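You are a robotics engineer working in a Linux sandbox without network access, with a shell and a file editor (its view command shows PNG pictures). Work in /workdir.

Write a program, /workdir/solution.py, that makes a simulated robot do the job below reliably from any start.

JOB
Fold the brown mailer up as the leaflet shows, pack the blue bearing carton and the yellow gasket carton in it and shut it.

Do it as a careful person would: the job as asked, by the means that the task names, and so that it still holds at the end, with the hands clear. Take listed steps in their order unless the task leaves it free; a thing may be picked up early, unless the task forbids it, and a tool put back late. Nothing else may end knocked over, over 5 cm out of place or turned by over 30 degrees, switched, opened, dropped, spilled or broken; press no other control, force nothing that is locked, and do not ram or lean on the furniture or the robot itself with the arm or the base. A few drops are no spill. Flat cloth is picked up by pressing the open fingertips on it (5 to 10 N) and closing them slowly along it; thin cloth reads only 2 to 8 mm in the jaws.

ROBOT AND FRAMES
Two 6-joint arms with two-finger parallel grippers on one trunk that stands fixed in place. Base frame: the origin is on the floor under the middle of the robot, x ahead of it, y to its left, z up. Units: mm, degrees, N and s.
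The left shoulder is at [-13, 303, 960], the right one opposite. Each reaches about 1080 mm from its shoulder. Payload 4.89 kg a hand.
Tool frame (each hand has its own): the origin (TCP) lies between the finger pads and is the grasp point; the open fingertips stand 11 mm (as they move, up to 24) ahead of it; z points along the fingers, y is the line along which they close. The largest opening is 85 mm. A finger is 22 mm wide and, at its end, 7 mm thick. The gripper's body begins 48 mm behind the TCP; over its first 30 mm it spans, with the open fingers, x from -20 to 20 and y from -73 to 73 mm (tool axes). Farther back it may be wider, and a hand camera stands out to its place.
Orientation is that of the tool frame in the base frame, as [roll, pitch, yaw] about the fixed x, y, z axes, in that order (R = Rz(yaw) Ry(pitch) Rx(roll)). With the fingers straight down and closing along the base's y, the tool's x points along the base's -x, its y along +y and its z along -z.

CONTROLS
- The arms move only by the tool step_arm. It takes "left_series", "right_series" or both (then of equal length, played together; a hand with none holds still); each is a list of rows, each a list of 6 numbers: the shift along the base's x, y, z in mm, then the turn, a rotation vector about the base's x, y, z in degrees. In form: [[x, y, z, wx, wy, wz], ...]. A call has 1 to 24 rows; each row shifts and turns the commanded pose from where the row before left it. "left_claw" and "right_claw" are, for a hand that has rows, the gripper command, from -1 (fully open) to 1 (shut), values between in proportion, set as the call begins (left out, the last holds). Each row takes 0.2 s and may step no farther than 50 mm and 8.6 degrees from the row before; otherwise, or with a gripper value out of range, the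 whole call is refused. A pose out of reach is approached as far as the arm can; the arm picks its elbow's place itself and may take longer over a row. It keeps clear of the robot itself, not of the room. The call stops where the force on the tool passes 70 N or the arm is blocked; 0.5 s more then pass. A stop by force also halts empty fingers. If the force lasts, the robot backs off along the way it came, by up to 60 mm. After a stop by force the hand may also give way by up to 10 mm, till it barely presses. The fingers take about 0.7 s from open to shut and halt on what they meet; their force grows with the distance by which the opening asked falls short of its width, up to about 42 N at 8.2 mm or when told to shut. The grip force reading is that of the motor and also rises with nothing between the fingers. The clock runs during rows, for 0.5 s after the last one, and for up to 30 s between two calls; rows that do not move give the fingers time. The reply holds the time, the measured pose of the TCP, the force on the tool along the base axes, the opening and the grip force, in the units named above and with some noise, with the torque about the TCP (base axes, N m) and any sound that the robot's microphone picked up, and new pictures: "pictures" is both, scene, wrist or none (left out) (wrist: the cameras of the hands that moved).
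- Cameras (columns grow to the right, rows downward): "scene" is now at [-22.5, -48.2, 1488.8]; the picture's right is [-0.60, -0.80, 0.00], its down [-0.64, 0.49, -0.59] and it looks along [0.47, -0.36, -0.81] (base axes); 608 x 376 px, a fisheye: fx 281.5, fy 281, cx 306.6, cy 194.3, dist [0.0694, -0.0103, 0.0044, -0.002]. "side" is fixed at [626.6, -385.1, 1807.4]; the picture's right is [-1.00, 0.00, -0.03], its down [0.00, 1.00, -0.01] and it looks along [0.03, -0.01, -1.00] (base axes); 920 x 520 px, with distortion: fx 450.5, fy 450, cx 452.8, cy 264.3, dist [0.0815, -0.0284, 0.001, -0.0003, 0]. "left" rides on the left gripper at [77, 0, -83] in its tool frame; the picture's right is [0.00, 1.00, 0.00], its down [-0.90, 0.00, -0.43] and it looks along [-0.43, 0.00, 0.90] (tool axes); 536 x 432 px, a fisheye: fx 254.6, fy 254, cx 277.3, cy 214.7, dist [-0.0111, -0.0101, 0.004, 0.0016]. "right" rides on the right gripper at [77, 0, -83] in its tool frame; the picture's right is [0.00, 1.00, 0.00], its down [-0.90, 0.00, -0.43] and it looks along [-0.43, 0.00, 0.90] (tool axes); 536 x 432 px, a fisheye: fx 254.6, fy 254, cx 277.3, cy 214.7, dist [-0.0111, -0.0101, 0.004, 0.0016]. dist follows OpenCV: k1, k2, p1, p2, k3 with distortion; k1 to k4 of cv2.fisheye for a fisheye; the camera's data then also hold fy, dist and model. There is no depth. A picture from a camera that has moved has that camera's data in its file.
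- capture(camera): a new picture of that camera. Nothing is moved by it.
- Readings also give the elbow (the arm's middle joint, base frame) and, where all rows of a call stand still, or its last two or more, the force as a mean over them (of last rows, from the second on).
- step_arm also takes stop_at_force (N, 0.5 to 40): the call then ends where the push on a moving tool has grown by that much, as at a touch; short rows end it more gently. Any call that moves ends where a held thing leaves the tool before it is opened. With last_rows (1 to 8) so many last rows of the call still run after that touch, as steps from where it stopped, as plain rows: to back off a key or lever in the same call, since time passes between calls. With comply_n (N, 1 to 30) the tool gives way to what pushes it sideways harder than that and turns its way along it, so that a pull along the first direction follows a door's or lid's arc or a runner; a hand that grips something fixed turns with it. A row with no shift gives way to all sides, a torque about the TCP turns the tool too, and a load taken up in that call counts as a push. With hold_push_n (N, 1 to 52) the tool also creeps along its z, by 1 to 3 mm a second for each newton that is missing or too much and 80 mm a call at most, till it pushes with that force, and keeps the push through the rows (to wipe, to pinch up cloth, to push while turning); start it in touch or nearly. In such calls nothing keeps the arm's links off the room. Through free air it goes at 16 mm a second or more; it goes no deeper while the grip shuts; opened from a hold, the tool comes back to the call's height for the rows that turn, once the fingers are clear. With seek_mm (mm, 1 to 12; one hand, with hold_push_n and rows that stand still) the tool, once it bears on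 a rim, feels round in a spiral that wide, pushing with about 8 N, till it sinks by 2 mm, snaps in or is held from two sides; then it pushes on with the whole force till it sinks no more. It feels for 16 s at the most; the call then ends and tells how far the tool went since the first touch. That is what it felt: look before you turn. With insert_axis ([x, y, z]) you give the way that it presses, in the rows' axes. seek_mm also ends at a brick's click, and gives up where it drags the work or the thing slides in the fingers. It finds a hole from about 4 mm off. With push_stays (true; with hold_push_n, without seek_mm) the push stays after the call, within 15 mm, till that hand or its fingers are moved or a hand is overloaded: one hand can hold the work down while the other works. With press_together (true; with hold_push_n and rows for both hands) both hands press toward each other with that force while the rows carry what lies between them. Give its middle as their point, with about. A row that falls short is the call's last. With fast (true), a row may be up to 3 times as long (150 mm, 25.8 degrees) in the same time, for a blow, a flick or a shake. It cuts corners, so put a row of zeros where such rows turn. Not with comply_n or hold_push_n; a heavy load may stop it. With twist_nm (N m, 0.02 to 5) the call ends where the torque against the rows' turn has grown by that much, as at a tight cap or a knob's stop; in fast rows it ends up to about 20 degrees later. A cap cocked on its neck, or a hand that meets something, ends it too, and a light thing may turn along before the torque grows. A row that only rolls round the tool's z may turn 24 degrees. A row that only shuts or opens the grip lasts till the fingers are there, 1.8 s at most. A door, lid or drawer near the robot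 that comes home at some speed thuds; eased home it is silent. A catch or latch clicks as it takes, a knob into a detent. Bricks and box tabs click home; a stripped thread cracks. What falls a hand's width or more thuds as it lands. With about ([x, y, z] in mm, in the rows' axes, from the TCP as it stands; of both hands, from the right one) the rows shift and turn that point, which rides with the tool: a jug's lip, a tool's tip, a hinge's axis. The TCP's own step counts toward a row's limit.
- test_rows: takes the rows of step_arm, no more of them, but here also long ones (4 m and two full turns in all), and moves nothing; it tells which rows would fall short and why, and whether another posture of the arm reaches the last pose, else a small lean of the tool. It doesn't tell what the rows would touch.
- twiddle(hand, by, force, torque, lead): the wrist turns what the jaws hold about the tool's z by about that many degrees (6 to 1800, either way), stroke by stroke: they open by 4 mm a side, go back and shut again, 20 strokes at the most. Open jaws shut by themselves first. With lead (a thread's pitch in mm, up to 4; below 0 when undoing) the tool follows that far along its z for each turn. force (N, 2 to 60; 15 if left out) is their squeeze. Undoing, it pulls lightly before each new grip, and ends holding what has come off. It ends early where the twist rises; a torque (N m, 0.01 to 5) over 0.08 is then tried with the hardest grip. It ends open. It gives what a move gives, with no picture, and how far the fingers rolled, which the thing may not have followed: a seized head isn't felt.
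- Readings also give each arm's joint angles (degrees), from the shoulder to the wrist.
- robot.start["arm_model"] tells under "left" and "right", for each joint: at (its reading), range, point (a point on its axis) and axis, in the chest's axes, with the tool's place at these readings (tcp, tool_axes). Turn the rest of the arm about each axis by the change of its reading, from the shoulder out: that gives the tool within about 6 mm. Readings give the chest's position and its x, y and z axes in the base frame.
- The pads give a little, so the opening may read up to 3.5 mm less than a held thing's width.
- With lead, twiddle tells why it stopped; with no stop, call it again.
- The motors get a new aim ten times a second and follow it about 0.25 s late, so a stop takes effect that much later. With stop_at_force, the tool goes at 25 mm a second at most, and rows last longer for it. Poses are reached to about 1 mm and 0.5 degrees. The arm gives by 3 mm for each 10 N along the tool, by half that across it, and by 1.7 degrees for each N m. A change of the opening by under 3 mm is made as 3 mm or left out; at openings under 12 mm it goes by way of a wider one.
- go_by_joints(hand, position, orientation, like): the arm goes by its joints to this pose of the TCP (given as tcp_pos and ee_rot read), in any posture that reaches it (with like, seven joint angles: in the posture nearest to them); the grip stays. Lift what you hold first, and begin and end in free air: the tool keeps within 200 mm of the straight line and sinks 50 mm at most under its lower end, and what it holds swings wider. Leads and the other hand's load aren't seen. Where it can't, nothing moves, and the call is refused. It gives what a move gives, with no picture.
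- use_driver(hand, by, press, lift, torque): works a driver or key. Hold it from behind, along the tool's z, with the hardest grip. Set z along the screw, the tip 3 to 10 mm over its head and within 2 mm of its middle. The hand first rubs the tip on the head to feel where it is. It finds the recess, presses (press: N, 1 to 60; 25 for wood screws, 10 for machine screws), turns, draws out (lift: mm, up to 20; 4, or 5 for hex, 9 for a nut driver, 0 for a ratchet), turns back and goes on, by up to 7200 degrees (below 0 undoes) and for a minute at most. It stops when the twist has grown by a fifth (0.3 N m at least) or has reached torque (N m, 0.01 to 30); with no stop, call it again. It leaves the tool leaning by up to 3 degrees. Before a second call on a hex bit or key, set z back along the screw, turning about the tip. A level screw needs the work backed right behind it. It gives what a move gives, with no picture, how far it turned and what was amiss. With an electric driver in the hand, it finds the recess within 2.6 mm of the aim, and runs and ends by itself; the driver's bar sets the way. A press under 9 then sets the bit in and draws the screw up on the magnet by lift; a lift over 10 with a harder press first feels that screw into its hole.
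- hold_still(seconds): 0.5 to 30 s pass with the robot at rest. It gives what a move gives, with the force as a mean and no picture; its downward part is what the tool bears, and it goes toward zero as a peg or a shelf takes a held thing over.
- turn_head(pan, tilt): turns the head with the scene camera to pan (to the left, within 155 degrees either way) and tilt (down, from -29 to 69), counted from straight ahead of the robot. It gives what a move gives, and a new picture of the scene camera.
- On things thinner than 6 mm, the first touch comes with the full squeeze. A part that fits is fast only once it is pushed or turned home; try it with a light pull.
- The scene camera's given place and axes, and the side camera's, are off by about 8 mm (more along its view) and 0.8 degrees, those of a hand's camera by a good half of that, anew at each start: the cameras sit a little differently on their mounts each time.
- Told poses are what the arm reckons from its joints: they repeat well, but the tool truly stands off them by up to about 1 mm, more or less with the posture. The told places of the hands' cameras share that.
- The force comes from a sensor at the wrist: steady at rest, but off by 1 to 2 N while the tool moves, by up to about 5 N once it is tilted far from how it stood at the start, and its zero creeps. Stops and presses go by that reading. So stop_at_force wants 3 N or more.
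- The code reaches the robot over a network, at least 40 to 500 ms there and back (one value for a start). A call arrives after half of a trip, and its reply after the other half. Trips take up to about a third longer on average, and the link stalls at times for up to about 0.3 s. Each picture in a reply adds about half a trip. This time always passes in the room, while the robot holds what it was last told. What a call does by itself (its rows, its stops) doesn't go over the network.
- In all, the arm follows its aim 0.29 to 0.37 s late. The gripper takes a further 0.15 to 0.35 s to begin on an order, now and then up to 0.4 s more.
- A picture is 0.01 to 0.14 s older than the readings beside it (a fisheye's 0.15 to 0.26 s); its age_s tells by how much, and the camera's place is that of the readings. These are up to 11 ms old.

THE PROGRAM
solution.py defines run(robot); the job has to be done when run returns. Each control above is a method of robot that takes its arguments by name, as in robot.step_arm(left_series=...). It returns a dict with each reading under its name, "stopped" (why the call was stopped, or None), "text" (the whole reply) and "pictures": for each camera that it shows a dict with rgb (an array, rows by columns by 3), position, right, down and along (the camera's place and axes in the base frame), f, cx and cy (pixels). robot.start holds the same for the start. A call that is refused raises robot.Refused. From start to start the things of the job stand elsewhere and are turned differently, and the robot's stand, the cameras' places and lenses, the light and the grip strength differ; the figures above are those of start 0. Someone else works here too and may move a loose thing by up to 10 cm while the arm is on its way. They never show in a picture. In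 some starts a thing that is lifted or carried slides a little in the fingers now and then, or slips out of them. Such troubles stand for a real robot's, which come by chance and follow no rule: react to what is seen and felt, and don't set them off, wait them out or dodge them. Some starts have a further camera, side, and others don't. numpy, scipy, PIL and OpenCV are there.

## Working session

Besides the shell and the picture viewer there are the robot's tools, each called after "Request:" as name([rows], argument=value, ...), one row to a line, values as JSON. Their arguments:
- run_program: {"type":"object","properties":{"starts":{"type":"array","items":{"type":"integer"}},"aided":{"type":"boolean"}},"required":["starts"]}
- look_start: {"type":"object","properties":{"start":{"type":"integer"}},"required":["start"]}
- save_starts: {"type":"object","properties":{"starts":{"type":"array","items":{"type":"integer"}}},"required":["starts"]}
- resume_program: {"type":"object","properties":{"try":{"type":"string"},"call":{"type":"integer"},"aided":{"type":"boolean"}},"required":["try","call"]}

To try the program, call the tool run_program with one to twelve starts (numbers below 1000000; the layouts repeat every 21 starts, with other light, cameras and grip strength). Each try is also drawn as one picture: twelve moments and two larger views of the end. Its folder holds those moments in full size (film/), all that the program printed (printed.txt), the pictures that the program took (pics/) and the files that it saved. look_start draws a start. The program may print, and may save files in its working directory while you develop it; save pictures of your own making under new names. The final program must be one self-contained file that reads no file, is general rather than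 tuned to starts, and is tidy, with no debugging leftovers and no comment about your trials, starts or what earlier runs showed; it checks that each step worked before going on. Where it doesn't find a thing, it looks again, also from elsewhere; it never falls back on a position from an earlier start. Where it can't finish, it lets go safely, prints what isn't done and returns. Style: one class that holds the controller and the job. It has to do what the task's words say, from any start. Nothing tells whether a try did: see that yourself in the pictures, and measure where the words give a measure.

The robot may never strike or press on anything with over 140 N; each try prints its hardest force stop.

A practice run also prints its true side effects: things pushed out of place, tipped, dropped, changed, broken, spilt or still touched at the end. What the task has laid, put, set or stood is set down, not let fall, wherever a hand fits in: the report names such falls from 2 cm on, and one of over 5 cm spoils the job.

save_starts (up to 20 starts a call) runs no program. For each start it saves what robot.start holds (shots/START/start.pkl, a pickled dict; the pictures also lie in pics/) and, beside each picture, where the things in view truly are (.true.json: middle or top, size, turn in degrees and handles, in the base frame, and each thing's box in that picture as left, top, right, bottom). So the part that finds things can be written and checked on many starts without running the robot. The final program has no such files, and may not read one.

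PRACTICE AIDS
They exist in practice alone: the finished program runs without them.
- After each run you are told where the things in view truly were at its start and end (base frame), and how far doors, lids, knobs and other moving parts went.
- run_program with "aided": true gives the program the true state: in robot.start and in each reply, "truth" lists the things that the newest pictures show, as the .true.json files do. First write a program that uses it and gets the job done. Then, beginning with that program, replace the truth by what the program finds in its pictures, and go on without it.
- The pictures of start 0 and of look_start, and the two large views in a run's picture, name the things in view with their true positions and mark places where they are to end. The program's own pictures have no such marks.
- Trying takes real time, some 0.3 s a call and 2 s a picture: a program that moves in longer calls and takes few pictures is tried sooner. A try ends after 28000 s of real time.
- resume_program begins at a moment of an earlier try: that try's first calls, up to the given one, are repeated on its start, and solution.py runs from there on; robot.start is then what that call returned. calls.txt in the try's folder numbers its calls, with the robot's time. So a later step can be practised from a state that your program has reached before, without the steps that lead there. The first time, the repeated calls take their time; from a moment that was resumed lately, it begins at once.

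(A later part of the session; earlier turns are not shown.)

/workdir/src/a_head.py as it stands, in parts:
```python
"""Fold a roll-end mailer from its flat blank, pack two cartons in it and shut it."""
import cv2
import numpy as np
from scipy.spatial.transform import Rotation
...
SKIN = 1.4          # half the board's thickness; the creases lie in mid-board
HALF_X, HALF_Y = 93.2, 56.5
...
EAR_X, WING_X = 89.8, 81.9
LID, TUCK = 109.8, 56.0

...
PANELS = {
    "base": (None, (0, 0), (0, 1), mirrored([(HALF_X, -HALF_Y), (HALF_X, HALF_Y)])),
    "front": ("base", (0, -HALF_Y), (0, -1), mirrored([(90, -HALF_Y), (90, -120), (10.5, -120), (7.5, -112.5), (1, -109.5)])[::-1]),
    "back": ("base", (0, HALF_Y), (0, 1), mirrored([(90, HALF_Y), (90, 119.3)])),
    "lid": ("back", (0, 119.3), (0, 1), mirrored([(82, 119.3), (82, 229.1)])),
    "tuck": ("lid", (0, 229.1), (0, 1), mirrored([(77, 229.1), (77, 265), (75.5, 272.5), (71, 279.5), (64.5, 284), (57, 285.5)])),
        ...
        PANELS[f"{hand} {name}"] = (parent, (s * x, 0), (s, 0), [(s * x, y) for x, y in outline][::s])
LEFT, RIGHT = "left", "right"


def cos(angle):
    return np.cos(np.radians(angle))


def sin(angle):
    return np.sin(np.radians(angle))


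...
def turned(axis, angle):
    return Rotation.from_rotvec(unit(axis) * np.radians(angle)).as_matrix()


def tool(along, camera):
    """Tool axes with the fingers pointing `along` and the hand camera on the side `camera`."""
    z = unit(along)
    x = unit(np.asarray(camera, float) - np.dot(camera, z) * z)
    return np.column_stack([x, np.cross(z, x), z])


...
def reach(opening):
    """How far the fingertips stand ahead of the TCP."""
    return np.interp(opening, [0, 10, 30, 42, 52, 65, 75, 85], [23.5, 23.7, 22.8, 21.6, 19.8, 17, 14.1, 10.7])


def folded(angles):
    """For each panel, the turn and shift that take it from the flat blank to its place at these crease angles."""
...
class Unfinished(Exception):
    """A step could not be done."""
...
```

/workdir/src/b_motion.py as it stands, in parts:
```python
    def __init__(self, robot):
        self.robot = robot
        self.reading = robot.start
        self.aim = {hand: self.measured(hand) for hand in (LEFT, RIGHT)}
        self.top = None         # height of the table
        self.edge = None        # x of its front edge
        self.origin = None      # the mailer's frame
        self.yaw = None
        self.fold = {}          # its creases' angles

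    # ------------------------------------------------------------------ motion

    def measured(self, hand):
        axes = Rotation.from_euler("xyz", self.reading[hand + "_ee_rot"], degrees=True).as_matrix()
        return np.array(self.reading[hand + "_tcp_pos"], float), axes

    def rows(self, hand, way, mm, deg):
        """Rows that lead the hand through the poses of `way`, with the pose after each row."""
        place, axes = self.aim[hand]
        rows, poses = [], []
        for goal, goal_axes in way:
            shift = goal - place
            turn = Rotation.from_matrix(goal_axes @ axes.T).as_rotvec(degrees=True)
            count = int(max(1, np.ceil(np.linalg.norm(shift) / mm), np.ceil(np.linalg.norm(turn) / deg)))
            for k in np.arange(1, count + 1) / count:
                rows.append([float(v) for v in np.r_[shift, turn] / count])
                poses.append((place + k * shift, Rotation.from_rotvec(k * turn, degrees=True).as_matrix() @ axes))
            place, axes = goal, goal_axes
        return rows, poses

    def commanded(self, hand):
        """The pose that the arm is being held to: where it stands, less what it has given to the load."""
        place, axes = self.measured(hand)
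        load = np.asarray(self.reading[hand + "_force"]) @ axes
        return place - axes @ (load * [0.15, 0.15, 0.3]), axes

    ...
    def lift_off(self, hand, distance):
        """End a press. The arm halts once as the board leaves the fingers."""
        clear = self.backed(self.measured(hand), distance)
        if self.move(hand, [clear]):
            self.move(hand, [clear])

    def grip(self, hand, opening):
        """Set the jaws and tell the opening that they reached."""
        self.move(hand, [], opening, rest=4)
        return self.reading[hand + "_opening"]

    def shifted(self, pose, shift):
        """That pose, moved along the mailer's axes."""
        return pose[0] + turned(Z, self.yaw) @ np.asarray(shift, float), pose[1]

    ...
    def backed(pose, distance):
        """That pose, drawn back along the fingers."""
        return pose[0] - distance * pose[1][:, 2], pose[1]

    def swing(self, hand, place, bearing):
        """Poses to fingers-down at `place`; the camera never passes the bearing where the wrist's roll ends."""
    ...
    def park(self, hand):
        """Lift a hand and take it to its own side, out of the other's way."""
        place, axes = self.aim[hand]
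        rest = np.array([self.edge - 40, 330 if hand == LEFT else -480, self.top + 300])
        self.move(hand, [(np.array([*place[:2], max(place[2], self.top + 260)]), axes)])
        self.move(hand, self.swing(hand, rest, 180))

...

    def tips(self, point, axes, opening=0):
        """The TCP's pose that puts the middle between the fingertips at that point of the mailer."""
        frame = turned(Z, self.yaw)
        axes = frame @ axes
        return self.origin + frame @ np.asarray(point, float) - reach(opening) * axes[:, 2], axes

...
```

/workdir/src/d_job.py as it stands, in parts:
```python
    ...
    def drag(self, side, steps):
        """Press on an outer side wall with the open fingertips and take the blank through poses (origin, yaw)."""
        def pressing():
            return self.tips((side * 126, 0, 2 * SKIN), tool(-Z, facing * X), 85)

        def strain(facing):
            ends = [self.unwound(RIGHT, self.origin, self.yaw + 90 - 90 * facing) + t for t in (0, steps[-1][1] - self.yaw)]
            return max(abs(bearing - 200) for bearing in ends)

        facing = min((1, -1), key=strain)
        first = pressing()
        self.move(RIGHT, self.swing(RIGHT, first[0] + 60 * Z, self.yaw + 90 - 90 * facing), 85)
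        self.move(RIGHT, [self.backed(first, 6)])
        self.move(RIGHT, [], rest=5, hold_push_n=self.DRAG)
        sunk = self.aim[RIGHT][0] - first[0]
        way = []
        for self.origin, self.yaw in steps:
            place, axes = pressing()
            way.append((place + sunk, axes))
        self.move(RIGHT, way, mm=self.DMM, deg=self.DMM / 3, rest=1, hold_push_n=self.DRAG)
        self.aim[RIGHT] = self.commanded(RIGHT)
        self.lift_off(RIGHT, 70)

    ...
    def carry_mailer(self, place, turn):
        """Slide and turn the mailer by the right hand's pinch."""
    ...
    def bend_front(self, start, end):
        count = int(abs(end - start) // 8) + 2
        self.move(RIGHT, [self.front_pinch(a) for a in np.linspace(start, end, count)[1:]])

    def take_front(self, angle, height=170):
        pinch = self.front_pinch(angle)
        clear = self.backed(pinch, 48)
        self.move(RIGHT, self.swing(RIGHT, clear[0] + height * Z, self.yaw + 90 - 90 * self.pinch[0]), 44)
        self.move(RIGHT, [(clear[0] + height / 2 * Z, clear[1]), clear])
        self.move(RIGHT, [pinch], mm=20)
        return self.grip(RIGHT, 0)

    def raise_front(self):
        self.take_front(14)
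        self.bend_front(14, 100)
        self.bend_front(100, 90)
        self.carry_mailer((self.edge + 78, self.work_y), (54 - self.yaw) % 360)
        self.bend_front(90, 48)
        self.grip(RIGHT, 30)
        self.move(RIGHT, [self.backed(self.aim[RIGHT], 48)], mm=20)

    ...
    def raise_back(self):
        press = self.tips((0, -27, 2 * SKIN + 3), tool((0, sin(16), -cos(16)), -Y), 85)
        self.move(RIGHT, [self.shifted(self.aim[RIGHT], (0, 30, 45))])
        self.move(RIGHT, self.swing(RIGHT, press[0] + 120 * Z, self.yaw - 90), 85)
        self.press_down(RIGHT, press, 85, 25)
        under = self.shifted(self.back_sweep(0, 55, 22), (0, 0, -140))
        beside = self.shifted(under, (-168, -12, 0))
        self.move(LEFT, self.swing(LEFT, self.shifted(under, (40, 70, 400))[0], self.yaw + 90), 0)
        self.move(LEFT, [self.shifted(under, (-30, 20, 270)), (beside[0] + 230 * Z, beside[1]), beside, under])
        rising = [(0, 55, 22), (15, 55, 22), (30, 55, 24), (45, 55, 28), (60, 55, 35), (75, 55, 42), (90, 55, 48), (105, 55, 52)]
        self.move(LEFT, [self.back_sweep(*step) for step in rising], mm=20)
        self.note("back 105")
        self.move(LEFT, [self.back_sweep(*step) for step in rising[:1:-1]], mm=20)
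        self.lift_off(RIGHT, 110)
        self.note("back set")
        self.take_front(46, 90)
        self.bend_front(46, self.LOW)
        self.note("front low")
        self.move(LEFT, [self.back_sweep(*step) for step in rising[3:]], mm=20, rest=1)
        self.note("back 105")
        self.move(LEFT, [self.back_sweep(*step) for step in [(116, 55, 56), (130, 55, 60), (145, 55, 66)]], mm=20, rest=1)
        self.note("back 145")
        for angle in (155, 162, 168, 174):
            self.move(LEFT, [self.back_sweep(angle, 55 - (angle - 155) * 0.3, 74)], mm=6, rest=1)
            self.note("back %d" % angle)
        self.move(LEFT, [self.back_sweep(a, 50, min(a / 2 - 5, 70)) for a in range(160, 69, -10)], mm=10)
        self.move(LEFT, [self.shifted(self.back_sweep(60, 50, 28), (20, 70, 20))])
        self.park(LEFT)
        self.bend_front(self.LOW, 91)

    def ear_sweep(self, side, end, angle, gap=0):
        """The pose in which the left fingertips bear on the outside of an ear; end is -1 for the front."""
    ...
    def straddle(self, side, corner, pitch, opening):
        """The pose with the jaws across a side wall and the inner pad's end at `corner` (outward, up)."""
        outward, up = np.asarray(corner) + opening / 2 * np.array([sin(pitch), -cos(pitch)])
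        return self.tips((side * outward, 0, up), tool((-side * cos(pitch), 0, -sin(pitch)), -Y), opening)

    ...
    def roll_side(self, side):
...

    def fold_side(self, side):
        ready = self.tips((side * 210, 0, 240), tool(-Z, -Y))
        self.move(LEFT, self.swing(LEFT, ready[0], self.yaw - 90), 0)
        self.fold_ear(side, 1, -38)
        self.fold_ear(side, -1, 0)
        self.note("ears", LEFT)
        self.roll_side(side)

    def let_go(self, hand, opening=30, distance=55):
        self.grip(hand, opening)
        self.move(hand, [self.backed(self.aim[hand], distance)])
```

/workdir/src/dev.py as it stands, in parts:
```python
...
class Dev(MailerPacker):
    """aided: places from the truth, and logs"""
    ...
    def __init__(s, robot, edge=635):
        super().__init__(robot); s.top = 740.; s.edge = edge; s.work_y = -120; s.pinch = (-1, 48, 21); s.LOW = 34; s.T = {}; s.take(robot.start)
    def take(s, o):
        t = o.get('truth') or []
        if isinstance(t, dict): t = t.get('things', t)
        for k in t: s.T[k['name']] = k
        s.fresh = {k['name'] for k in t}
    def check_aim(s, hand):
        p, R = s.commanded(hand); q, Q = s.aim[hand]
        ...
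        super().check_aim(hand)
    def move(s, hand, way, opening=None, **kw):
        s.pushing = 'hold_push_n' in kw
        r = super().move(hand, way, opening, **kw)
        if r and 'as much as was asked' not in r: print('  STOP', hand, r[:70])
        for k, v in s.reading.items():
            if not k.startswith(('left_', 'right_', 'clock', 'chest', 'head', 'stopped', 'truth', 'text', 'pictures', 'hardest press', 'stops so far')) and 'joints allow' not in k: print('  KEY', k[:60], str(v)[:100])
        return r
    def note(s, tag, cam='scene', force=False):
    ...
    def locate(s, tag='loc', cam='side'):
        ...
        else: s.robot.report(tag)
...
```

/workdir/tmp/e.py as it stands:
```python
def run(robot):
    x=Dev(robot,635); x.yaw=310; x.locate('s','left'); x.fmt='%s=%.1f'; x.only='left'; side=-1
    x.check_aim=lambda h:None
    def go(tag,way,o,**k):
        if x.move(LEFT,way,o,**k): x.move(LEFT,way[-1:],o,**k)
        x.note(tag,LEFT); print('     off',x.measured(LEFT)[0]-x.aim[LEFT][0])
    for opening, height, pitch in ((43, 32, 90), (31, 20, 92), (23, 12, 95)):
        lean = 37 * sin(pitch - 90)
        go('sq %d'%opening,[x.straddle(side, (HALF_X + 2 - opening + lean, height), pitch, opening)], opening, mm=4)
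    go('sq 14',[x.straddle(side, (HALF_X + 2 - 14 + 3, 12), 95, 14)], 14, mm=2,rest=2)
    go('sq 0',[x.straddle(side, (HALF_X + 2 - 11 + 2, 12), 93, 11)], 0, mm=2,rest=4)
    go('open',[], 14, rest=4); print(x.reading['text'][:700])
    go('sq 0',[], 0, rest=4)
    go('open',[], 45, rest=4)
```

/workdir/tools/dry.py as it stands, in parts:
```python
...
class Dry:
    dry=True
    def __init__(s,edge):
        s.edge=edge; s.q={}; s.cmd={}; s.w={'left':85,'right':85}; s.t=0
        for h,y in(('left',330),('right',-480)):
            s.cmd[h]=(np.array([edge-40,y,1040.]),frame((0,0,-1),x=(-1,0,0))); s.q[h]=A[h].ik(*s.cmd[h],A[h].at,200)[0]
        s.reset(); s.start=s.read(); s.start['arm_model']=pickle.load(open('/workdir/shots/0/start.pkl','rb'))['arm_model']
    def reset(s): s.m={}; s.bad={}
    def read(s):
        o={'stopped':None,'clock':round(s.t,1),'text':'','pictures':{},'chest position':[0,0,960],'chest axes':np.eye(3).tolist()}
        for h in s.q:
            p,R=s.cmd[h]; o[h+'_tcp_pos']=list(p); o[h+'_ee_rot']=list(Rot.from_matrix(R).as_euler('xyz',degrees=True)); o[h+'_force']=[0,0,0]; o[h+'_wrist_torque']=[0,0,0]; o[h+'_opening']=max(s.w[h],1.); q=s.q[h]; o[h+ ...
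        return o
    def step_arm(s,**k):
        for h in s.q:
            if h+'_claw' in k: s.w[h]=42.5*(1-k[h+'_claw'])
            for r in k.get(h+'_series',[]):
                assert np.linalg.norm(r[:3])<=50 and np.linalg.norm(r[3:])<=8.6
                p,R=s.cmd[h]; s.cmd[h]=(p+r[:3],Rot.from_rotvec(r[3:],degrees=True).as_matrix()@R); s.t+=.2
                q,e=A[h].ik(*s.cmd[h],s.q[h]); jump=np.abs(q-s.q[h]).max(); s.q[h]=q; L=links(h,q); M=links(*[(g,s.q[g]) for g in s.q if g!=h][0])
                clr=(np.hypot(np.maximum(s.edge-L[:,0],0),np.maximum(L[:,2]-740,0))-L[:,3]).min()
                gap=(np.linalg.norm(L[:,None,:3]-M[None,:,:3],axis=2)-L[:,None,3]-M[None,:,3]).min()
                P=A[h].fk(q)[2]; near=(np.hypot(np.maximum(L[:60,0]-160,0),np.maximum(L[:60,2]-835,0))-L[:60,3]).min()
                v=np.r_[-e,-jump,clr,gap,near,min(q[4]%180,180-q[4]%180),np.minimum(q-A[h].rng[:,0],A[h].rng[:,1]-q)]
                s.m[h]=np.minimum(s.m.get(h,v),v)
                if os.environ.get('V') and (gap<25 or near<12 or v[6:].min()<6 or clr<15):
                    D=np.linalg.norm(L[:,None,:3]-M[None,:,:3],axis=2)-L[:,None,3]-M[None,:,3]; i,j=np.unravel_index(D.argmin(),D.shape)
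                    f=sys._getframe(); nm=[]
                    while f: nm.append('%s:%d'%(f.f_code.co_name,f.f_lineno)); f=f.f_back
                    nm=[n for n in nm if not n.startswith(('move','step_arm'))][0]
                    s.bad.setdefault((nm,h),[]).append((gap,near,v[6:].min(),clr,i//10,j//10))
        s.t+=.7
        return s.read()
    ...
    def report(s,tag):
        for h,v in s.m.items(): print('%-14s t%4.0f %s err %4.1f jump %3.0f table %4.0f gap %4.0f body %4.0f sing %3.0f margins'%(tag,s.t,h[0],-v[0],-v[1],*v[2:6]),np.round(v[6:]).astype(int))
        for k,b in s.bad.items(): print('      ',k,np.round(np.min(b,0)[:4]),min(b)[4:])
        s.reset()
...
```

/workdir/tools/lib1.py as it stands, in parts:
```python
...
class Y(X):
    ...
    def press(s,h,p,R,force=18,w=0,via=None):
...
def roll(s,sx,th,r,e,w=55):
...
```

Request:
resume_program(try="runs/038_start4", call=211, aided=true)

```text
start 4: the program ran to its end; ended at 406 s after 18 calls; force stops 0; side effects: spares box front is still touched; picture: runs/039_start4/film.png
truly, at the start (base frame, mm): brown mailer middle [789.0, -264.0, 741.0], turned -86.0 degrees; blue bearing carton middle [809.0, 65.0, 749.0], turned 123.0 degrees; brown mailer inside top [793.0, -263.0, 743.0], turned -86.0 degrees; yellow gasket carton middle [760.0, -614.0, 750.0], turned 70.0 degrees; brown mailer left inner wall middle [777.0, -70.0, 741.0], turned to 0.0 degrees (shut 90.0, open 0.0); brown mailer left front ear middle [695.0, -154.0, 741.0], turned to -0.0 degrees (shut 90.0, open 0.0); brown mailer left wall top middle [779.0, -104.0, 741.0], turned to 0.0 degrees (shut 90.0, open 0.0); brown mailer left outer wall middle [781.0, -139.0, 741.0], turned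 to -0.0 degrees (shut 90.0, open 0.0); brown mailer right front ear middle [710.0, -384.0, 741.0], turned to -0.0 degrees (shut 90.0, open 0.0); brown mailer front wall middle [701.0, -269.0, 741.0], turned to 0.0 degrees (shut 90.0, open 0.0); brown mailer left back ear middle [868.0, -143.0, 741.0], turned to 0.0 degrees (shut 90.0, open 0.0); brown mailer right inner wall middle [801.0, -457.0, 741.0], turned to 0.0 degrees (shut 90.0, open 0.0); brown mailer right wall top middle [799.0, -423.0, 741.0], turned to 0.0 degrees (shut 90.0, open 0.0); brown mailer right outer wall middle [797.0, -388.0, 741.0], turned to -0.0 degrees (shut 90.0, open 0.0)
truly, at the end (base frame, mm): brown mailer middle [749.0, -132.0, 742.0], turned -49.0 degrees; blue bearing carton middle [800.0, 235.0, 749.0], turned 90.0 degrees; brown mailer inside top [752.0, -129.0, 743.0], turned -49.0 degrees; yellow gasket carton middle [760.0, -614.0, 750.0], turned 70.0 degrees; brown mailer left inner wall middle [693.0, -66.0, 775.0], turned to 98.3 degrees (shut 90.0, open 0.0); brown mailer left outer wall middle [688.0, -61.0, 773.0], turned to 89.6 degrees (shut 90.0, open 0.0); brown mailer left wall top middle [690.0, -63.0, 805.0], turned to 81.0 degrees (shut 90.0, open 0.0); brown mailer left back ear middle [714.0, -43.0, 772.0], turned to 89.5 degrees (shut 90.0, open 0.0); brown mailer left front ear middle [666.0, -84.0, 772.0], turned to 89.5 degrees (shut 90.0, open 0.0); brown mailer right wall top middle [807.0, -200.0, 805.0], turned to 86.6 degrees (shut 90.0, open 0.0); brown mailer front wall middle [706.0, -168.0, 773.0], turned to 89.7 degrees (shut 90.0, open 0.0); brown mailer right inner wall middle [805.0, -197.0, 774.0], turned to 92.7 degrees (shut 90.0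, open 0.0); brown mailer right outer wall middle [810.0, -203.0, 773.0], turned to 89.6 degrees (shut 90.0, open 0.0); brown mailer left lid wing middle [728.0, -11.0, 859.0], turned to 0.4 degrees (shut 90.0, open 0.0); brown mailer back wall middle [792.0, -95.0, 773.0], turned to 90.0 degrees (shut 90.0, open 0.0); brown mailer right back ear middle [831.0, -179.0, 772.0], turned to 89.5 degrees (shut 90.0, open 0.0)
truly, parts that move: brown mailer left inner wall turns from 90 (shut) to 0 (open) degrees: 0 at the start, 0 to 104.4 on the way, 98.3 at the end; brown mailer left front ear turns from 90 (shut) to 0 (open) degrees: -0 at the start, -0 to 171.3 on the way, 89.5 at the end; brown mailer left wall top turns from 90 (shut) to 0 (open) degrees: 0 at the start, 0 to 99.3 on the way, 81 at the end; brown mailer left outer wall turns from 90 (shut) to 0 (open) degrees: -0 at the start, -0 to 90.5 on the way, 89.6 at the end; brown mailer right front ear turns from 90 (shut) to 0 (open) degrees: -0 at the start, -0 to 89.5 on the way, 89.5 at the end; brown mailer front wall turns from 90 (shut) to 0 (open) degrees: 0 at the start, 0 to 90 on the way, 89.7 at the end; brown mailer left back ear turns from 90 (shut) to 0 (open) degrees: 0 at the start, -34.8 to 172 on the way, 89.5 at the end; brown mailer right inner wall turns from 90 (shut) to 0 (open) degrees: 0 at the start, 0 to 92.7 on the way, 92.7 at the end
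s t382 749 -131 741 y-50 T0 bw=90 fw=90 lbe=93 lfe=92 liw=20 low=90 lwt=99 rfe=90 riw=93 row=90 rwt=87 |L -0 1 2 55.4 |R -0 1 4 3.3
sq 43 t384 749 -131 741 y-49 T0 lbe=92.1 lfe=91.6 liw=32.6 low=90.4 lwt=99.3 |L -0 1 2 43.6 |R -1 0 4 3.3
     off [-0.  -0.7 -0.1]
  STOP left stopped in row 4 (left hand): the held thing left the tool; the comman
sq 31 t388 749 -131 741 y-50 T0 lbe=91.3 lfe=91.0 liw=55.1 low=90.4 lwt=99.1 |L 1 -1 1 31.4 |R -1 1 1 3.3
     off [ 0.3 -0.4 -0.1]
sq 23 t390 749 -131 741 y-49 T0 lbe=91.2 lfe=90.8 liw=60.7 low=90.3 lwt=98.5 |L 5 -0 12 27.7 |R -2 2 -0 3.3
     off [ 2.2 -2.4  6. ]
sq 14 t394 748 -130 741 y-49 T0 lbe=90.9 lfe=90.8 liw=90.0 low=90.4 lwt=77.8 |L 6 -1 11 20.8 |R -4 2 1 3.3
     off [ 2.1 -2.7  7. ]
sq 0 t396 749 -131 741 y-50 T0 lbe=89.9 lfe=90.0 liw=104.4 low=90.4 lwt=75.8 |L -2 -2 11 9.9 |R -2 1 -1 3.3
     off [ 0.4 -0.4  5.8]
open t399 749 -131 742 y-49 T0 lbe=89.5 lfe=89.5 liw=99.3 low=89.6 lwt=80.0 |L -0 0 0 14.5 |R 0 2 0 3.3
     off [ 0.6 -0.5  5.6]
clock: 399.3
left_tcp_pos: [691.5, -62.2, 781.5]
left_ee_rot: [178.1, 0.1, -139.7]
left_force: [0.2, 0.2, 0.1]
left_mean force: [0.12, 0.53, 0.23]
left_wrist_torque: [-0.03, 0.03, 0.01]
left_opening: 14.5
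left_gripper_force: 0.2
left_joint angles: [27.9, 54.2, 0.0, 63.6, 116.0, 90.8, 68.2]
left_elbow: [360.8, 252.9, 1209.0]
right_tcp_pos: [742.1, -210.9, 820.1]
right_ee_rot: [179.2, 28.4, -49.4]
right_force: [1.2, 1.0, 0.3]
right_mean force: [0.64, 0.85, 0.15]
right_wrist_torque: [-0.05, 0.12, 0.05]
right_opening: 3.3
right_gripper_force: 23.4
right_joint angles: [-0.8, 47.8, 0.0, 69.3, 96.8, 69.6, -135.2]
right_elbow: [374.9, -417.0, 1246.0]
left joints allow a turn about the tool's z of: [
  KEY heard click, click
sq 0 t402 749 -131 742 y-49 T0 lbe=89.9 lfe=89.9 liw=99.4 low=90.4 lwt=80.9 |L -1 1 1 9.6 |R 0 0 -0 3.3
     off [ 0.7 -0.5  6. ]
open t406 749 -131 742 y-49 T0 lbe=89.5 lfe=89.5 liw=98.3 low=89.6 lwt=81.0 |L -0 0 0 45.2 |R -0 1 0 3.3
     off [ 0.8 -0.5  6. ]
```

```bash
cd /workdir
python3 - <<'EOF'
p='/workdir/src/a_head.py'; s=open(p).read()
s=s.replace('import cv2\nimport numpy','import re\n\nimport cv2\nimport numpy')
s=s.replace('LID, TUCK = 109.8, 56.0','LID_Y, TUCK_Y = 119.3, 229.1   # the creases of the lid and its tuck flap on the flat blank')
open(p,'w').write(s)
p='/workdir/src/b_motion.py'; s=open(p).read()
a=s.index('    def move('); b=s.index('    def grip(')
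s=s[:a]+'''    def move(self, hand, way, opening=None, mm=45, deg=8, rest=0, laden=False, **options):
        """Lead a hand through poses of its TCP. Tells why it was stopped, or None."""
        rows, poses = self.rows(hand, way or [self.aim[hand]], mm, deg, rest)
        if opening is not None:
            options[hand + "_claw"] = float(np.clip(1 - opening / 42.5, -1, 1))
        while rows:
            self.reading = self.robot.step_arm(**{hand + "_series": rows[:24]}, **options)
            self.clicks += str(self.reading.get("heard")).count("click")
            stopped = self.reading["stopped"]
            if stopped:
                self.aim = {either: self.commanded(either) for either in self.aim}
                if laden or "left the tool" not in stopped:
                    return stopped
                # Board that slides off a finger halts the arm as if a load had been lost.
                done = min(int(re.search(r"row (\\d+)", stopped).group(1)), len(poses) - 1)
                rows, poses = self.rows(hand, poses[done:], mm, deg, 0)
                continue
            short = [text for key, text in self.reading.items() if "out of reach" in key]
            if short:
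                self.aim[hand] = self.measured(hand)
                raise Unfinished(f"the {hand} hand fell short: {short[0]}")
            self.aim[hand] = poses[:24][-1]
            rows, poses = rows[24:], poses[24:]
        if way and opening is None:
            self.check_aim(hand)
        return None

    def check_aim(self, hand):
        """Presses and stops shift the commanded pose; an unloaded hand shows where it is."""
        place, axes = self.measured(hand)
        unloaded = np.linalg.norm(self.reading[hand + "_force"]) < 6 and np.linalg.norm(self.reading[hand + "_wrist_torque"]) < 0.5
        if unloaded and np.linalg.norm(place - self.aim[hand][0]) > 2:
            self.aim[hand] = place, axes

    def back_off(self, hand, distance, **options):
        self.move(hand, [self.backed(self.aim[hand], distance)], **options)

'''+s[b:]
s=s.replace("def rows(self, hand, way, mm, deg):","def rows(self, hand, way, mm, deg, rest):").replace("        return rows, poses\n","        return rows + [[0.0] * 6] * rest, poses + poses[-1:] * rest\n")
s=s.replace("""        return place - axes @ (load * [0.15, 0.15, 0.3]), axes""","""        return place - axes @ (load * [0.15, 0.15, 0.3]) * (np.linalg.norm(load) > 6), axes""")
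a=s.index('    def tips(')
s=s[:a]+'''    def tips(self, point, axes, opening=0, panel="base"):
        """The TCP's pose that puts the middle between the fingertips at that point, which folds with the panel."""
        turn, shift = folded(self.fold)[panel]
        frame = turned(Z, self.yaw)
        axes = frame @ turn @ axes
        return self.origin + frame @ (turn @ np.asarray(point, float) + shift) - reach(opening) * axes[:, 2], axes

    def touching(self, point, normal, axes):
        """The pose in which the shut fingertips' nearest corner lies on a panel at that mid-board point."""
        normal = np.asarray(normal, float)
        corner = np.clip(normal @ axes[:, :2] / 0.15, -1, 1) * [11, 7]
        return self.tips(np.asarray(point, float) + SKIN * normal + axes[:, :2] @ corner, axes)

    def on_lid_flap(self, crease, flat, angle, radius, axes, opening):
        """The pose in which the finger on the lid's inner side bears on the outside of a wing or the tuck flap."""
        normal = sin(angle) * flat - cos(angle) * Z
        point = np.asarray(crease, float) + radius * (cos(angle) * flat + sin(angle) * Z) + SKIN * (normal + Z)
        corner = np.clip(normal @ axes[:, :2] / 0.15, -1, 1) * [11, 3.75]
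        finger = np.sign(axes[2, 1]) * (opening / 2 + 3.75)
        return self.tips(point + axes[:, :2] @ corner - finger * axes[:, 1], axes, opening, "lid")
'''
open(p,'w').write(s)
p='/workdir/src/a_head.py'; s=open(p).read()
s=s.replace("        self.fold = {}          # its creases' angles\n","        self.fold = {}          # its creases' angles\n        self.clicks = 0\n")
open(p,'w').write(s)

p='/workdir/src/d_job.py'; s=open(p).read()
s=s.replace("self.lift_off(RIGHT, 70)","self.back_off(RIGHT, 76)").replace("self.lift_off(RIGHT, 110)","self.back_off(RIGHT, 118)")
s=s.replace("""        self.bend_front(90, 48)
""","""        self.bend_front(90, 48)
        self.fold["front"] = 46
""")
s=s.replace("""        self.bend_front(self.LOW, 91)
""","""        self.bend_front(self.LOW, 91)
        self.fold.update({"front": 90, "back": 87, "lid": -6, "left back ear": -35, "right back ear": -35})
""")
a=s.index("        for opening, height, pitch in ((43"); b=s.index("    def fold_side")
s=s[:a]+'''        for opening, height, pitch in ((43, 32, 90), (31, 20, 92), (23, 12, 95)):
            lean = 37 * sin(pitch - 90)
            self.move(LEFT, [self.straddle(side, (HALF_X + 2 - opening + lean, height), pitch, opening)], opening, mm=4)
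            self.note("squeeze %d" % opening, LEFT)

    def seat_tabs(self, side):
        """Squeeze the double wall shut, lean the hand over it and press its top down with the palm."""
        def leaning(lean, y, height):
            return self.tips((side * EAR_X, y, height), tool((0, sin(lean), -cos(lean)), -Y), 10)

        self.move(LEFT, [self.straddle(side, (HALF_X - 9, 12), 95, 14)], 14, mm=2, rest=2)
        self.move(LEFT, [self.straddle(side, (HALF_X - 7, 12), 93, 11)], 0, mm=2, rest=4)
        self.note("squeezed", LEFT)
        self.grip(LEFT, 14)
        self.move(LEFT, [leaning(0, 0, 16), leaning(20, 14, 24), leaning(42, 28, 30)], mm=8, deg=5)
        self.grip(LEFT, 10)
        self.note("leaned", LEFT)
        self.move(LEFT, [leaning(42, 28, 10)], mm=2, rest=3)
        self.note("pressed", LEFT)
        self.grip(LEFT, 14)
        self.move(LEFT, [leaning(42, 28, 30), leaning(20, 14, 24), leaning(0, 0, 16)], mm=12)

    def lock_side(self, side):
        self.clicks = 0
        for _ in range(3):
            self.seat_tabs(side)
            if self.clicks:
                break
        self.grip(LEFT, 45)
        self.back_off(LEFT, 85)
        if not self.clicks:
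            raise Unfinished("the tabs of a side wall did not click home")
        self.fold.update({f"{SIDES[side]} {name}": 90 for name in ("outer", "top", "inner", "back ear", "front ear")})

'''+s[b:]
s=s.replace("        self.roll_side(side)\n","        self.roll_side(side)\n        self.lock_side(side)\n")
s=s.replace("""        self.move(hand, [self.backed(self.aim[hand], distance)])

""","""        self.back_off(hand, distance)

    # ------------------------------------------------------------------ packing

    def pick(self, hand, place, bearing, width, lean=0):
        \"\"\"Take a carton by two sides and lift it. The hand leans toward its camera, which lies at that bearing.\"\"\"
        toward = np.array([cos(bearing), sin(bearing), 0])
        axes = tool(-cos(lean) * Z - sin(lean) * toward, toward)
        low = np.array([*place, self.top + 3.5 + 11 * sin(lean)]) - reach(width) * axes[:, 2]
        self.move(hand, self.swing(hand, low + 130 * Z, bearing), 85)
        self.move(hand, [(low + 40 * Z, axes), (low, axes)], mm=25)
        self.grip(hand, width + 8)
        held = self.grip(hand, width - 2.5)
        before = self.reading[hand + "_force"][2]
        self.move(hand, [(low + 30 * Z, axes)], mm=15, rest=3, laden=True)
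        print("held", held, self.reading[hand + "_gripper_force"], "weight", before - self.reading[hand + "_force"][2])

    def stow(self, hand, x, width):
        \"\"\"Set the held carton down on the mailer's floor.\"\"\"
        low = self.tips((x, 3, 2 * SKIN + 3.5), tool(-Z, -Y), width)
        self.move(hand, [(self.aim[hand][0] + 70 * Z, self.aim[hand][1])], laden=True)
        self.move(hand, self.swing(hand, self.shifted(low, (0, -12, 95))[0], self.yaw - 90), mm=30, laden=True)
        self.move(hand, [self.backed(low, 70), self.backed(low, 6)], mm=20, laden=True)
        self.move(hand, [self.backed(low, -2)], mm=2, laden=True, stop_at_force=3)
        self.note("down", hand)
        self.grip(hand, width + 6)
        self.move(hand, [self.backed(low, 75), self.shifted(low, (0, -12, 100))], mm=25)

    def nudge(self, hand, side, start, end):
        \"\"\"Push a carton along the mailer's floor toward that side, its near face from x = start to end.\"\"\"
        def behind(x, height):
            return self.tips((x - side * 7.5, 3, height), tool(-Z, -Y))

        self.move(hand, [behind(start - side * 7, 85)], 0, rest=2)
        self.move(hand, [behind(start - side * 7, 8)], mm=25)
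        self.move(hand, [behind(end, 8)], mm=6, rest=1)
        self.move(hand, [behind(end - side * 5, 12), behind(end - side * 5, 100)])

    # ------------------------------------------------------------------ shutting

    def wing_sweep(self, side, angle, opening=55):
        axes = tool((-side * cos(33), -sin(33), 0), self.WCAM * Y)
        radius = np.interp(angle, [0, 90, 125], [43, 42, 40])
        return self.on_lid_flap((side * WING_X, LID_Y + 62, 0), side * X, angle, radius, axes, opening)

    def wing_squeeze(self, side, opening, gap):
        axes = tool((-side * cos(33), -sin(33), 0), self.WCAM * Y)
        return self.tips((side * 50, LID_Y + 62, opening / 2 - gap), axes, opening, "lid")

    def flatten_wing(self, hand, side):
        \"\"\"Roll a wing over and squeeze it onto the lid, so that it will spring back to a right angle only.\"\"\"
        behind = self.wing_sweep(side, -20)
        clear = self.backed(behind, 45)
        self.move(hand, self.swing(hand, clear[0] + 60 * Z, self.yaw + 90 + 90 * side * self.WCAM), 55)
        self.move(hand, [clear, behind])
        for angles in ((0, 15, 30, 45), (60, 75, 90), (105, 115, 125)):
            self.move(hand, [self.wing_sweep(side, a) for a in angles], mm=10, rest=1)
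            self.note("wing %d" % angles[-1], "side")
        for opening, gap in ((36, 4), (20, 1), (self.WSQ, 0)):
            self.move(hand, [self.wing_squeeze(side, opening, gap)], opening, mm=4, rest=1)
            self.note("wing squeeze %d" % opening, "side")
        self.fold[SIDES[side] + " wing"] = 175

    def free_wing(self, hand, side):
        self.move(hand, [self.wing_squeeze(side, 55, 8)], 55, mm=6, rest=1)
        self.move(hand, [self.wing_sweep(side, a) for a in (120, 105, 90, 75)], mm=12)
        self.back_off(hand, 50)
        self.fold[SIDES[side] + " wing"] = 92

    def tuck_sweep(self, angle, radius=33, opening=50):
        axes = tool((0, -cos(self.TB), sin(self.TB)), X)
        return self.on_lid_flap((self.TX, TUCK_Y, 0), Y, angle, radius, axes, opening)

    def roll_tuck(self):
        \"\"\"Fold the tuck flap over, ending with the jaws across the corner that it makes with the lid.\"\"\"
        behind = self.tuck_sweep(-20, 45)
        self.move(RIGHT, self.swing(RIGHT, behind[0] + 45 * Z, self.yaw), 50)
        self.move(RIGHT, [behind])
        for steps in (((0, 45), (15, 45), (30, 45), (45, 44)), ((60, 42), (75, 39), (90, 36)), ((102, 34), (112, 33))):
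            self.move(RIGHT, [self.tuck_sweep(*step) for step in steps], mm=10, rest=1)
            self.note("tuck %d" % steps[-1][0], "side")
        self.move(RIGHT, [self.tuck_sweep(112, 33, 32.5 / cos(self.TB))], 32.5 / cos(self.TB), mm=2, rest=2)
        self.fold["tuck"] = 112

    def lower_lid(self, end):
        way = []
        for self.fold["lid"] in np.linspace(self.fold["lid"], end, int((end - self.fold["lid"]) / 4) + 2)[1:]:
            way.append(self.tuck_sweep(112, 33, 32.5 / cos(self.TB)))
        self.move(RIGHT, way, rest=1)

    def press_lid(self):
        above = self.tips((0, -40, 130), tool(-Z, X))
        self.move(RIGHT, [self.backed(self.aim[RIGHT], 45), above], mm=25)
        self.grip(RIGHT, 0)
        self.note("free", "side")
        self.move(RIGHT, [self.tips((0, -40, 75), tool(-Z, X))], mm=6)
        self.note("75", "side")
        self.move(RIGHT, [self.tips((0, -40, 62), tool(-Z, X))], mm=2, rest=2)
        self.note("62", "side")
        self.back_off(RIGHT, 70)
        self.fold.update({"lid": 90, "tuck": 90})

""")
open(p,'w').write(s)
p='/workdir/src/a_head.py'; s=open(p).read()
s=s.replace('LEFT, RIGHT = "left", "right"','LEFT, RIGHT = "left", "right"\nSIDES = {-1: LEFT, 1: RIGHT}')
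open(p,'w').write(s)
p='/workdir/src/dev.py'; s=open(p).read()
s=s.replace("s.LOW = 34;","s.LOW = 34; s.WCAM = 1; s.WSQ = 4; s.TB = 20; s.TX = 10;")
s=s.replace("s.take(robot.start)\n","s.take(robot.start)\n        if getattr(robot, 'dry', 0) is True: robot.x = s; s.verbose = False\n    def carry_mailer(s, place, turn):\n        if getattr(s.robot, 'dry', 0) is True: s.robot.held = s.aim[RIGHT]\n        super().carry_mailer(place, turn)\n        if getattr(s.robot, 'dry', 0) is True: s.robot.held = None\n")
open(p,'w').write(s)
p='/workdir/tools/dry.py'; s=open(p).read()
s=s.replace("    dry=True\n","""    dry=True; x=None; held=None
    def cloud(s):
        import solution as S
        x=s.x
        if x is None or x.origin is None: return np.zeros((1,3))
        F=S.folded(x.fold); P=[]
        for n,(_,_,_,o) in S.PANELS.items():
            o=np.c_[o,np.full(len(o),1.4)]; o=np.vstack([o+(np.roll(o,1,0)-o)*k for k in(0,.2,.4,.6,.8)]); P.append(o@F[n][0].T+F[n][1])
        P=np.vstack(P)@S.turned(S.Z,x.yaw).T+x.origin
        if s.held: p,R=s.cmd['right']; P=(P-s.held[0])@s.held[1]@R.T+p
        return P
""")
s=s.replace("                v=np.r_[-e,-jump,clr,gap,near,","                K=L[np.r_[0:30,60:80]]; box=(np.linalg.norm(K[:,None,:3]-s.cloud()[None],axis=2)-K[:,3:]).min(); s.box[h]=min(s.box.get(h,999),box)\n                v=np.r_[-e,-jump,clr,gap,near,")
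s=s.replace("s.m={}; s.bad={}","s.m={}; s.bad={}; s.box={}").replace("np.round(v[6:]).astype(int))","np.round(v[6:]).astype(int),'box %.0f'%s.box[h])")
s=s.replace("o[h+'_opening']=","o[h+'_gripper_force']=0; o[h+'_opening']=").replace("o={'stopped':None,","o={'heard':'click','stopped':None,")
open(p,'w').write(s)
EOF
cat > tmp/e_full.py <<'EOF'
def run(robot):
    import os
    E=lambda k,d:float(os.environ.get(k,d))
    dry=getattr(robot,'dry',0) is True; x=Dev(robot, robot.edge if dry else 635)
    x.work_y=E('WY',-120); YW=E('YW',140); DX=E('DX',100); x.WCAM=E('WCAM',1); x.TB=E('TB',20)
    if dry: x.origin=np.array([x.edge+75,-120,740.]); x.yaw=-90
    x.locate('s'); x.park(LEFT); x.DRAG=20; x.DMM=12
    x.drag(-1,[(np.array([x.edge+68,-125,740.]),-90)]); x.locate('drag')
    x.raise_front(); x.locate('front')
    x.raise_back(); x.locate('back')
    x.carry_mailer((x.edge+DX,x.work_y),YW-x.yaw); x.locate('turned')
    x.fold_side(1); x.locate('right side')
    x.park(LEFT); x.carry_mailer((x.edge+DX,x.work_y),E('Y2',-45)-x.yaw); x.locate('turned')
    x.let_go(RIGHT,30,48); x.pinch=(1,36,28); x.take_front(90,40); x.locate('repinch')
    x.fold_side(-1); x.locate('left side')
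    x.park(LEFT); x.carry_mailer((x.edge+E('LX',80),E('LY',-20)),E('Y3',-90)-x.yaw); x.locate('turned')
    x.pick(LEFT,(x.edge+165,235),180,52); x.let_go(RIGHT,30,48); x.park(RIGHT); x.stow(LEFT,-17,52); x.nudge(LEFT,-1,9,-18); x.park(LEFT); x.locate('blue')
    x.pick(RIGHT,(760,-614),160,50); x.stow(RIGHT,17,50); x.locate('yellow')
    x.take_front(90,40); x.flatten_wing(LEFT,-1); x.locate('left wing')
    x.let_go(RIGHT,30,48); x.flatten_wing(RIGHT,1); x.free_wing(RIGHT,1); x.locate('right wing')
    x.roll_tuck(); x.locate('tuck'); x.free_wing(LEFT,-1); x.locate('freed'); x.park(LEFT); x.lower_lid(68); x.locate('lowered'); x.press_lid(); x.locate('end')
EOF
cp tmp/e_full.py tmp/e.py; tools/mk.sh; V=1 python3 tools/dry.py 585 690
```

```text
== edge 585Traceback (most recent call last):
  File "/workdir/tools/dry.py", line 57, in <module>
    print('== edge',e); solution.run(Dry(int(e)))
                        ~~~~~~~~~~~~^^^^^^^^^^^^^
  File "/workdir/solution.py", line 579, in run
    x.locate('s'); x.park(LEFT); x.DRAG=20; x.DMM=12
                   ~~~~~~^^^^^^
  File "/workdir/solution.py", line 210, in park
    self.move(hand, [(np.array([*place[:2], max(place[2], self.top + 260)]), axes)])
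    ~~~~~~~~~^^^^^^^^^^^^^^^^^^^^^^^^^^^^^^^^^^^^^^^^^^^^^^^^^^^^^^^^^^^^^^^^^^^^^^^
  File "/workdir/solution.py", line 555, in move
    r = super().move(hand, way, opening, **kw)
  File "/workdir/solution.py", line 145, in move
    self.clicks += str(self.reading.get("heard")).count("click")
    ^^^^^^^^^^^
AttributeError: 'Dev' object has no attribute 'clicks'
```

```bash
cd /workdir; grep -n "self.fold = " src/*.py; python3 - <<'EOF'
p='/workdir/src/b_motion.py'; s=open(p).read()
print(s[:400])
EOF
tail -20 src/a_head.py | head -30
```

```text
src/b_motion.py:9:        self.fold = {}          # its creases' angles
    def __init__(self, robot):
        self.robot = robot
        self.reading = robot.start
        self.aim = {hand: self.measured(hand) for hand in (LEFT, RIGHT)}
        self.top = None         # height of the table
        self.edge = None        # x of its front edge
        self.origin = None      # the mailer's frame
        self.yaw = None
        self.fold = {}          # its creases' an
    return np.interp(opening, [0, 10, 30, 42, 52, 65, 75, 85], [23.5, 23.7, 22.8, 21.6, 19.8, 17, 14.1, 10.7])


def folded(angles):
    """For each panel, the turn and shift that take it from the flat blank to its place at these crease angles."""
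    places = {None: (np.eye(3), np.zeros(3))}
    for name, (parent, crease, inward, _) in PANELS.items():
        turn, pivot = turned((inward[1], -inward[0], 0), angles.get(name, 0)), np.array([*crease, SKIN])
        axes, shift = places[parent]
        places[name] = axes @ turn, shift + axes @ (pivot - turn @ pivot)
    return places


class Unfinished(Exception):
    """A step could not be done."""


class MailerPacker:
    """The right hand holds and turns the mailer at the table's edge, the left hand folds it."""
```

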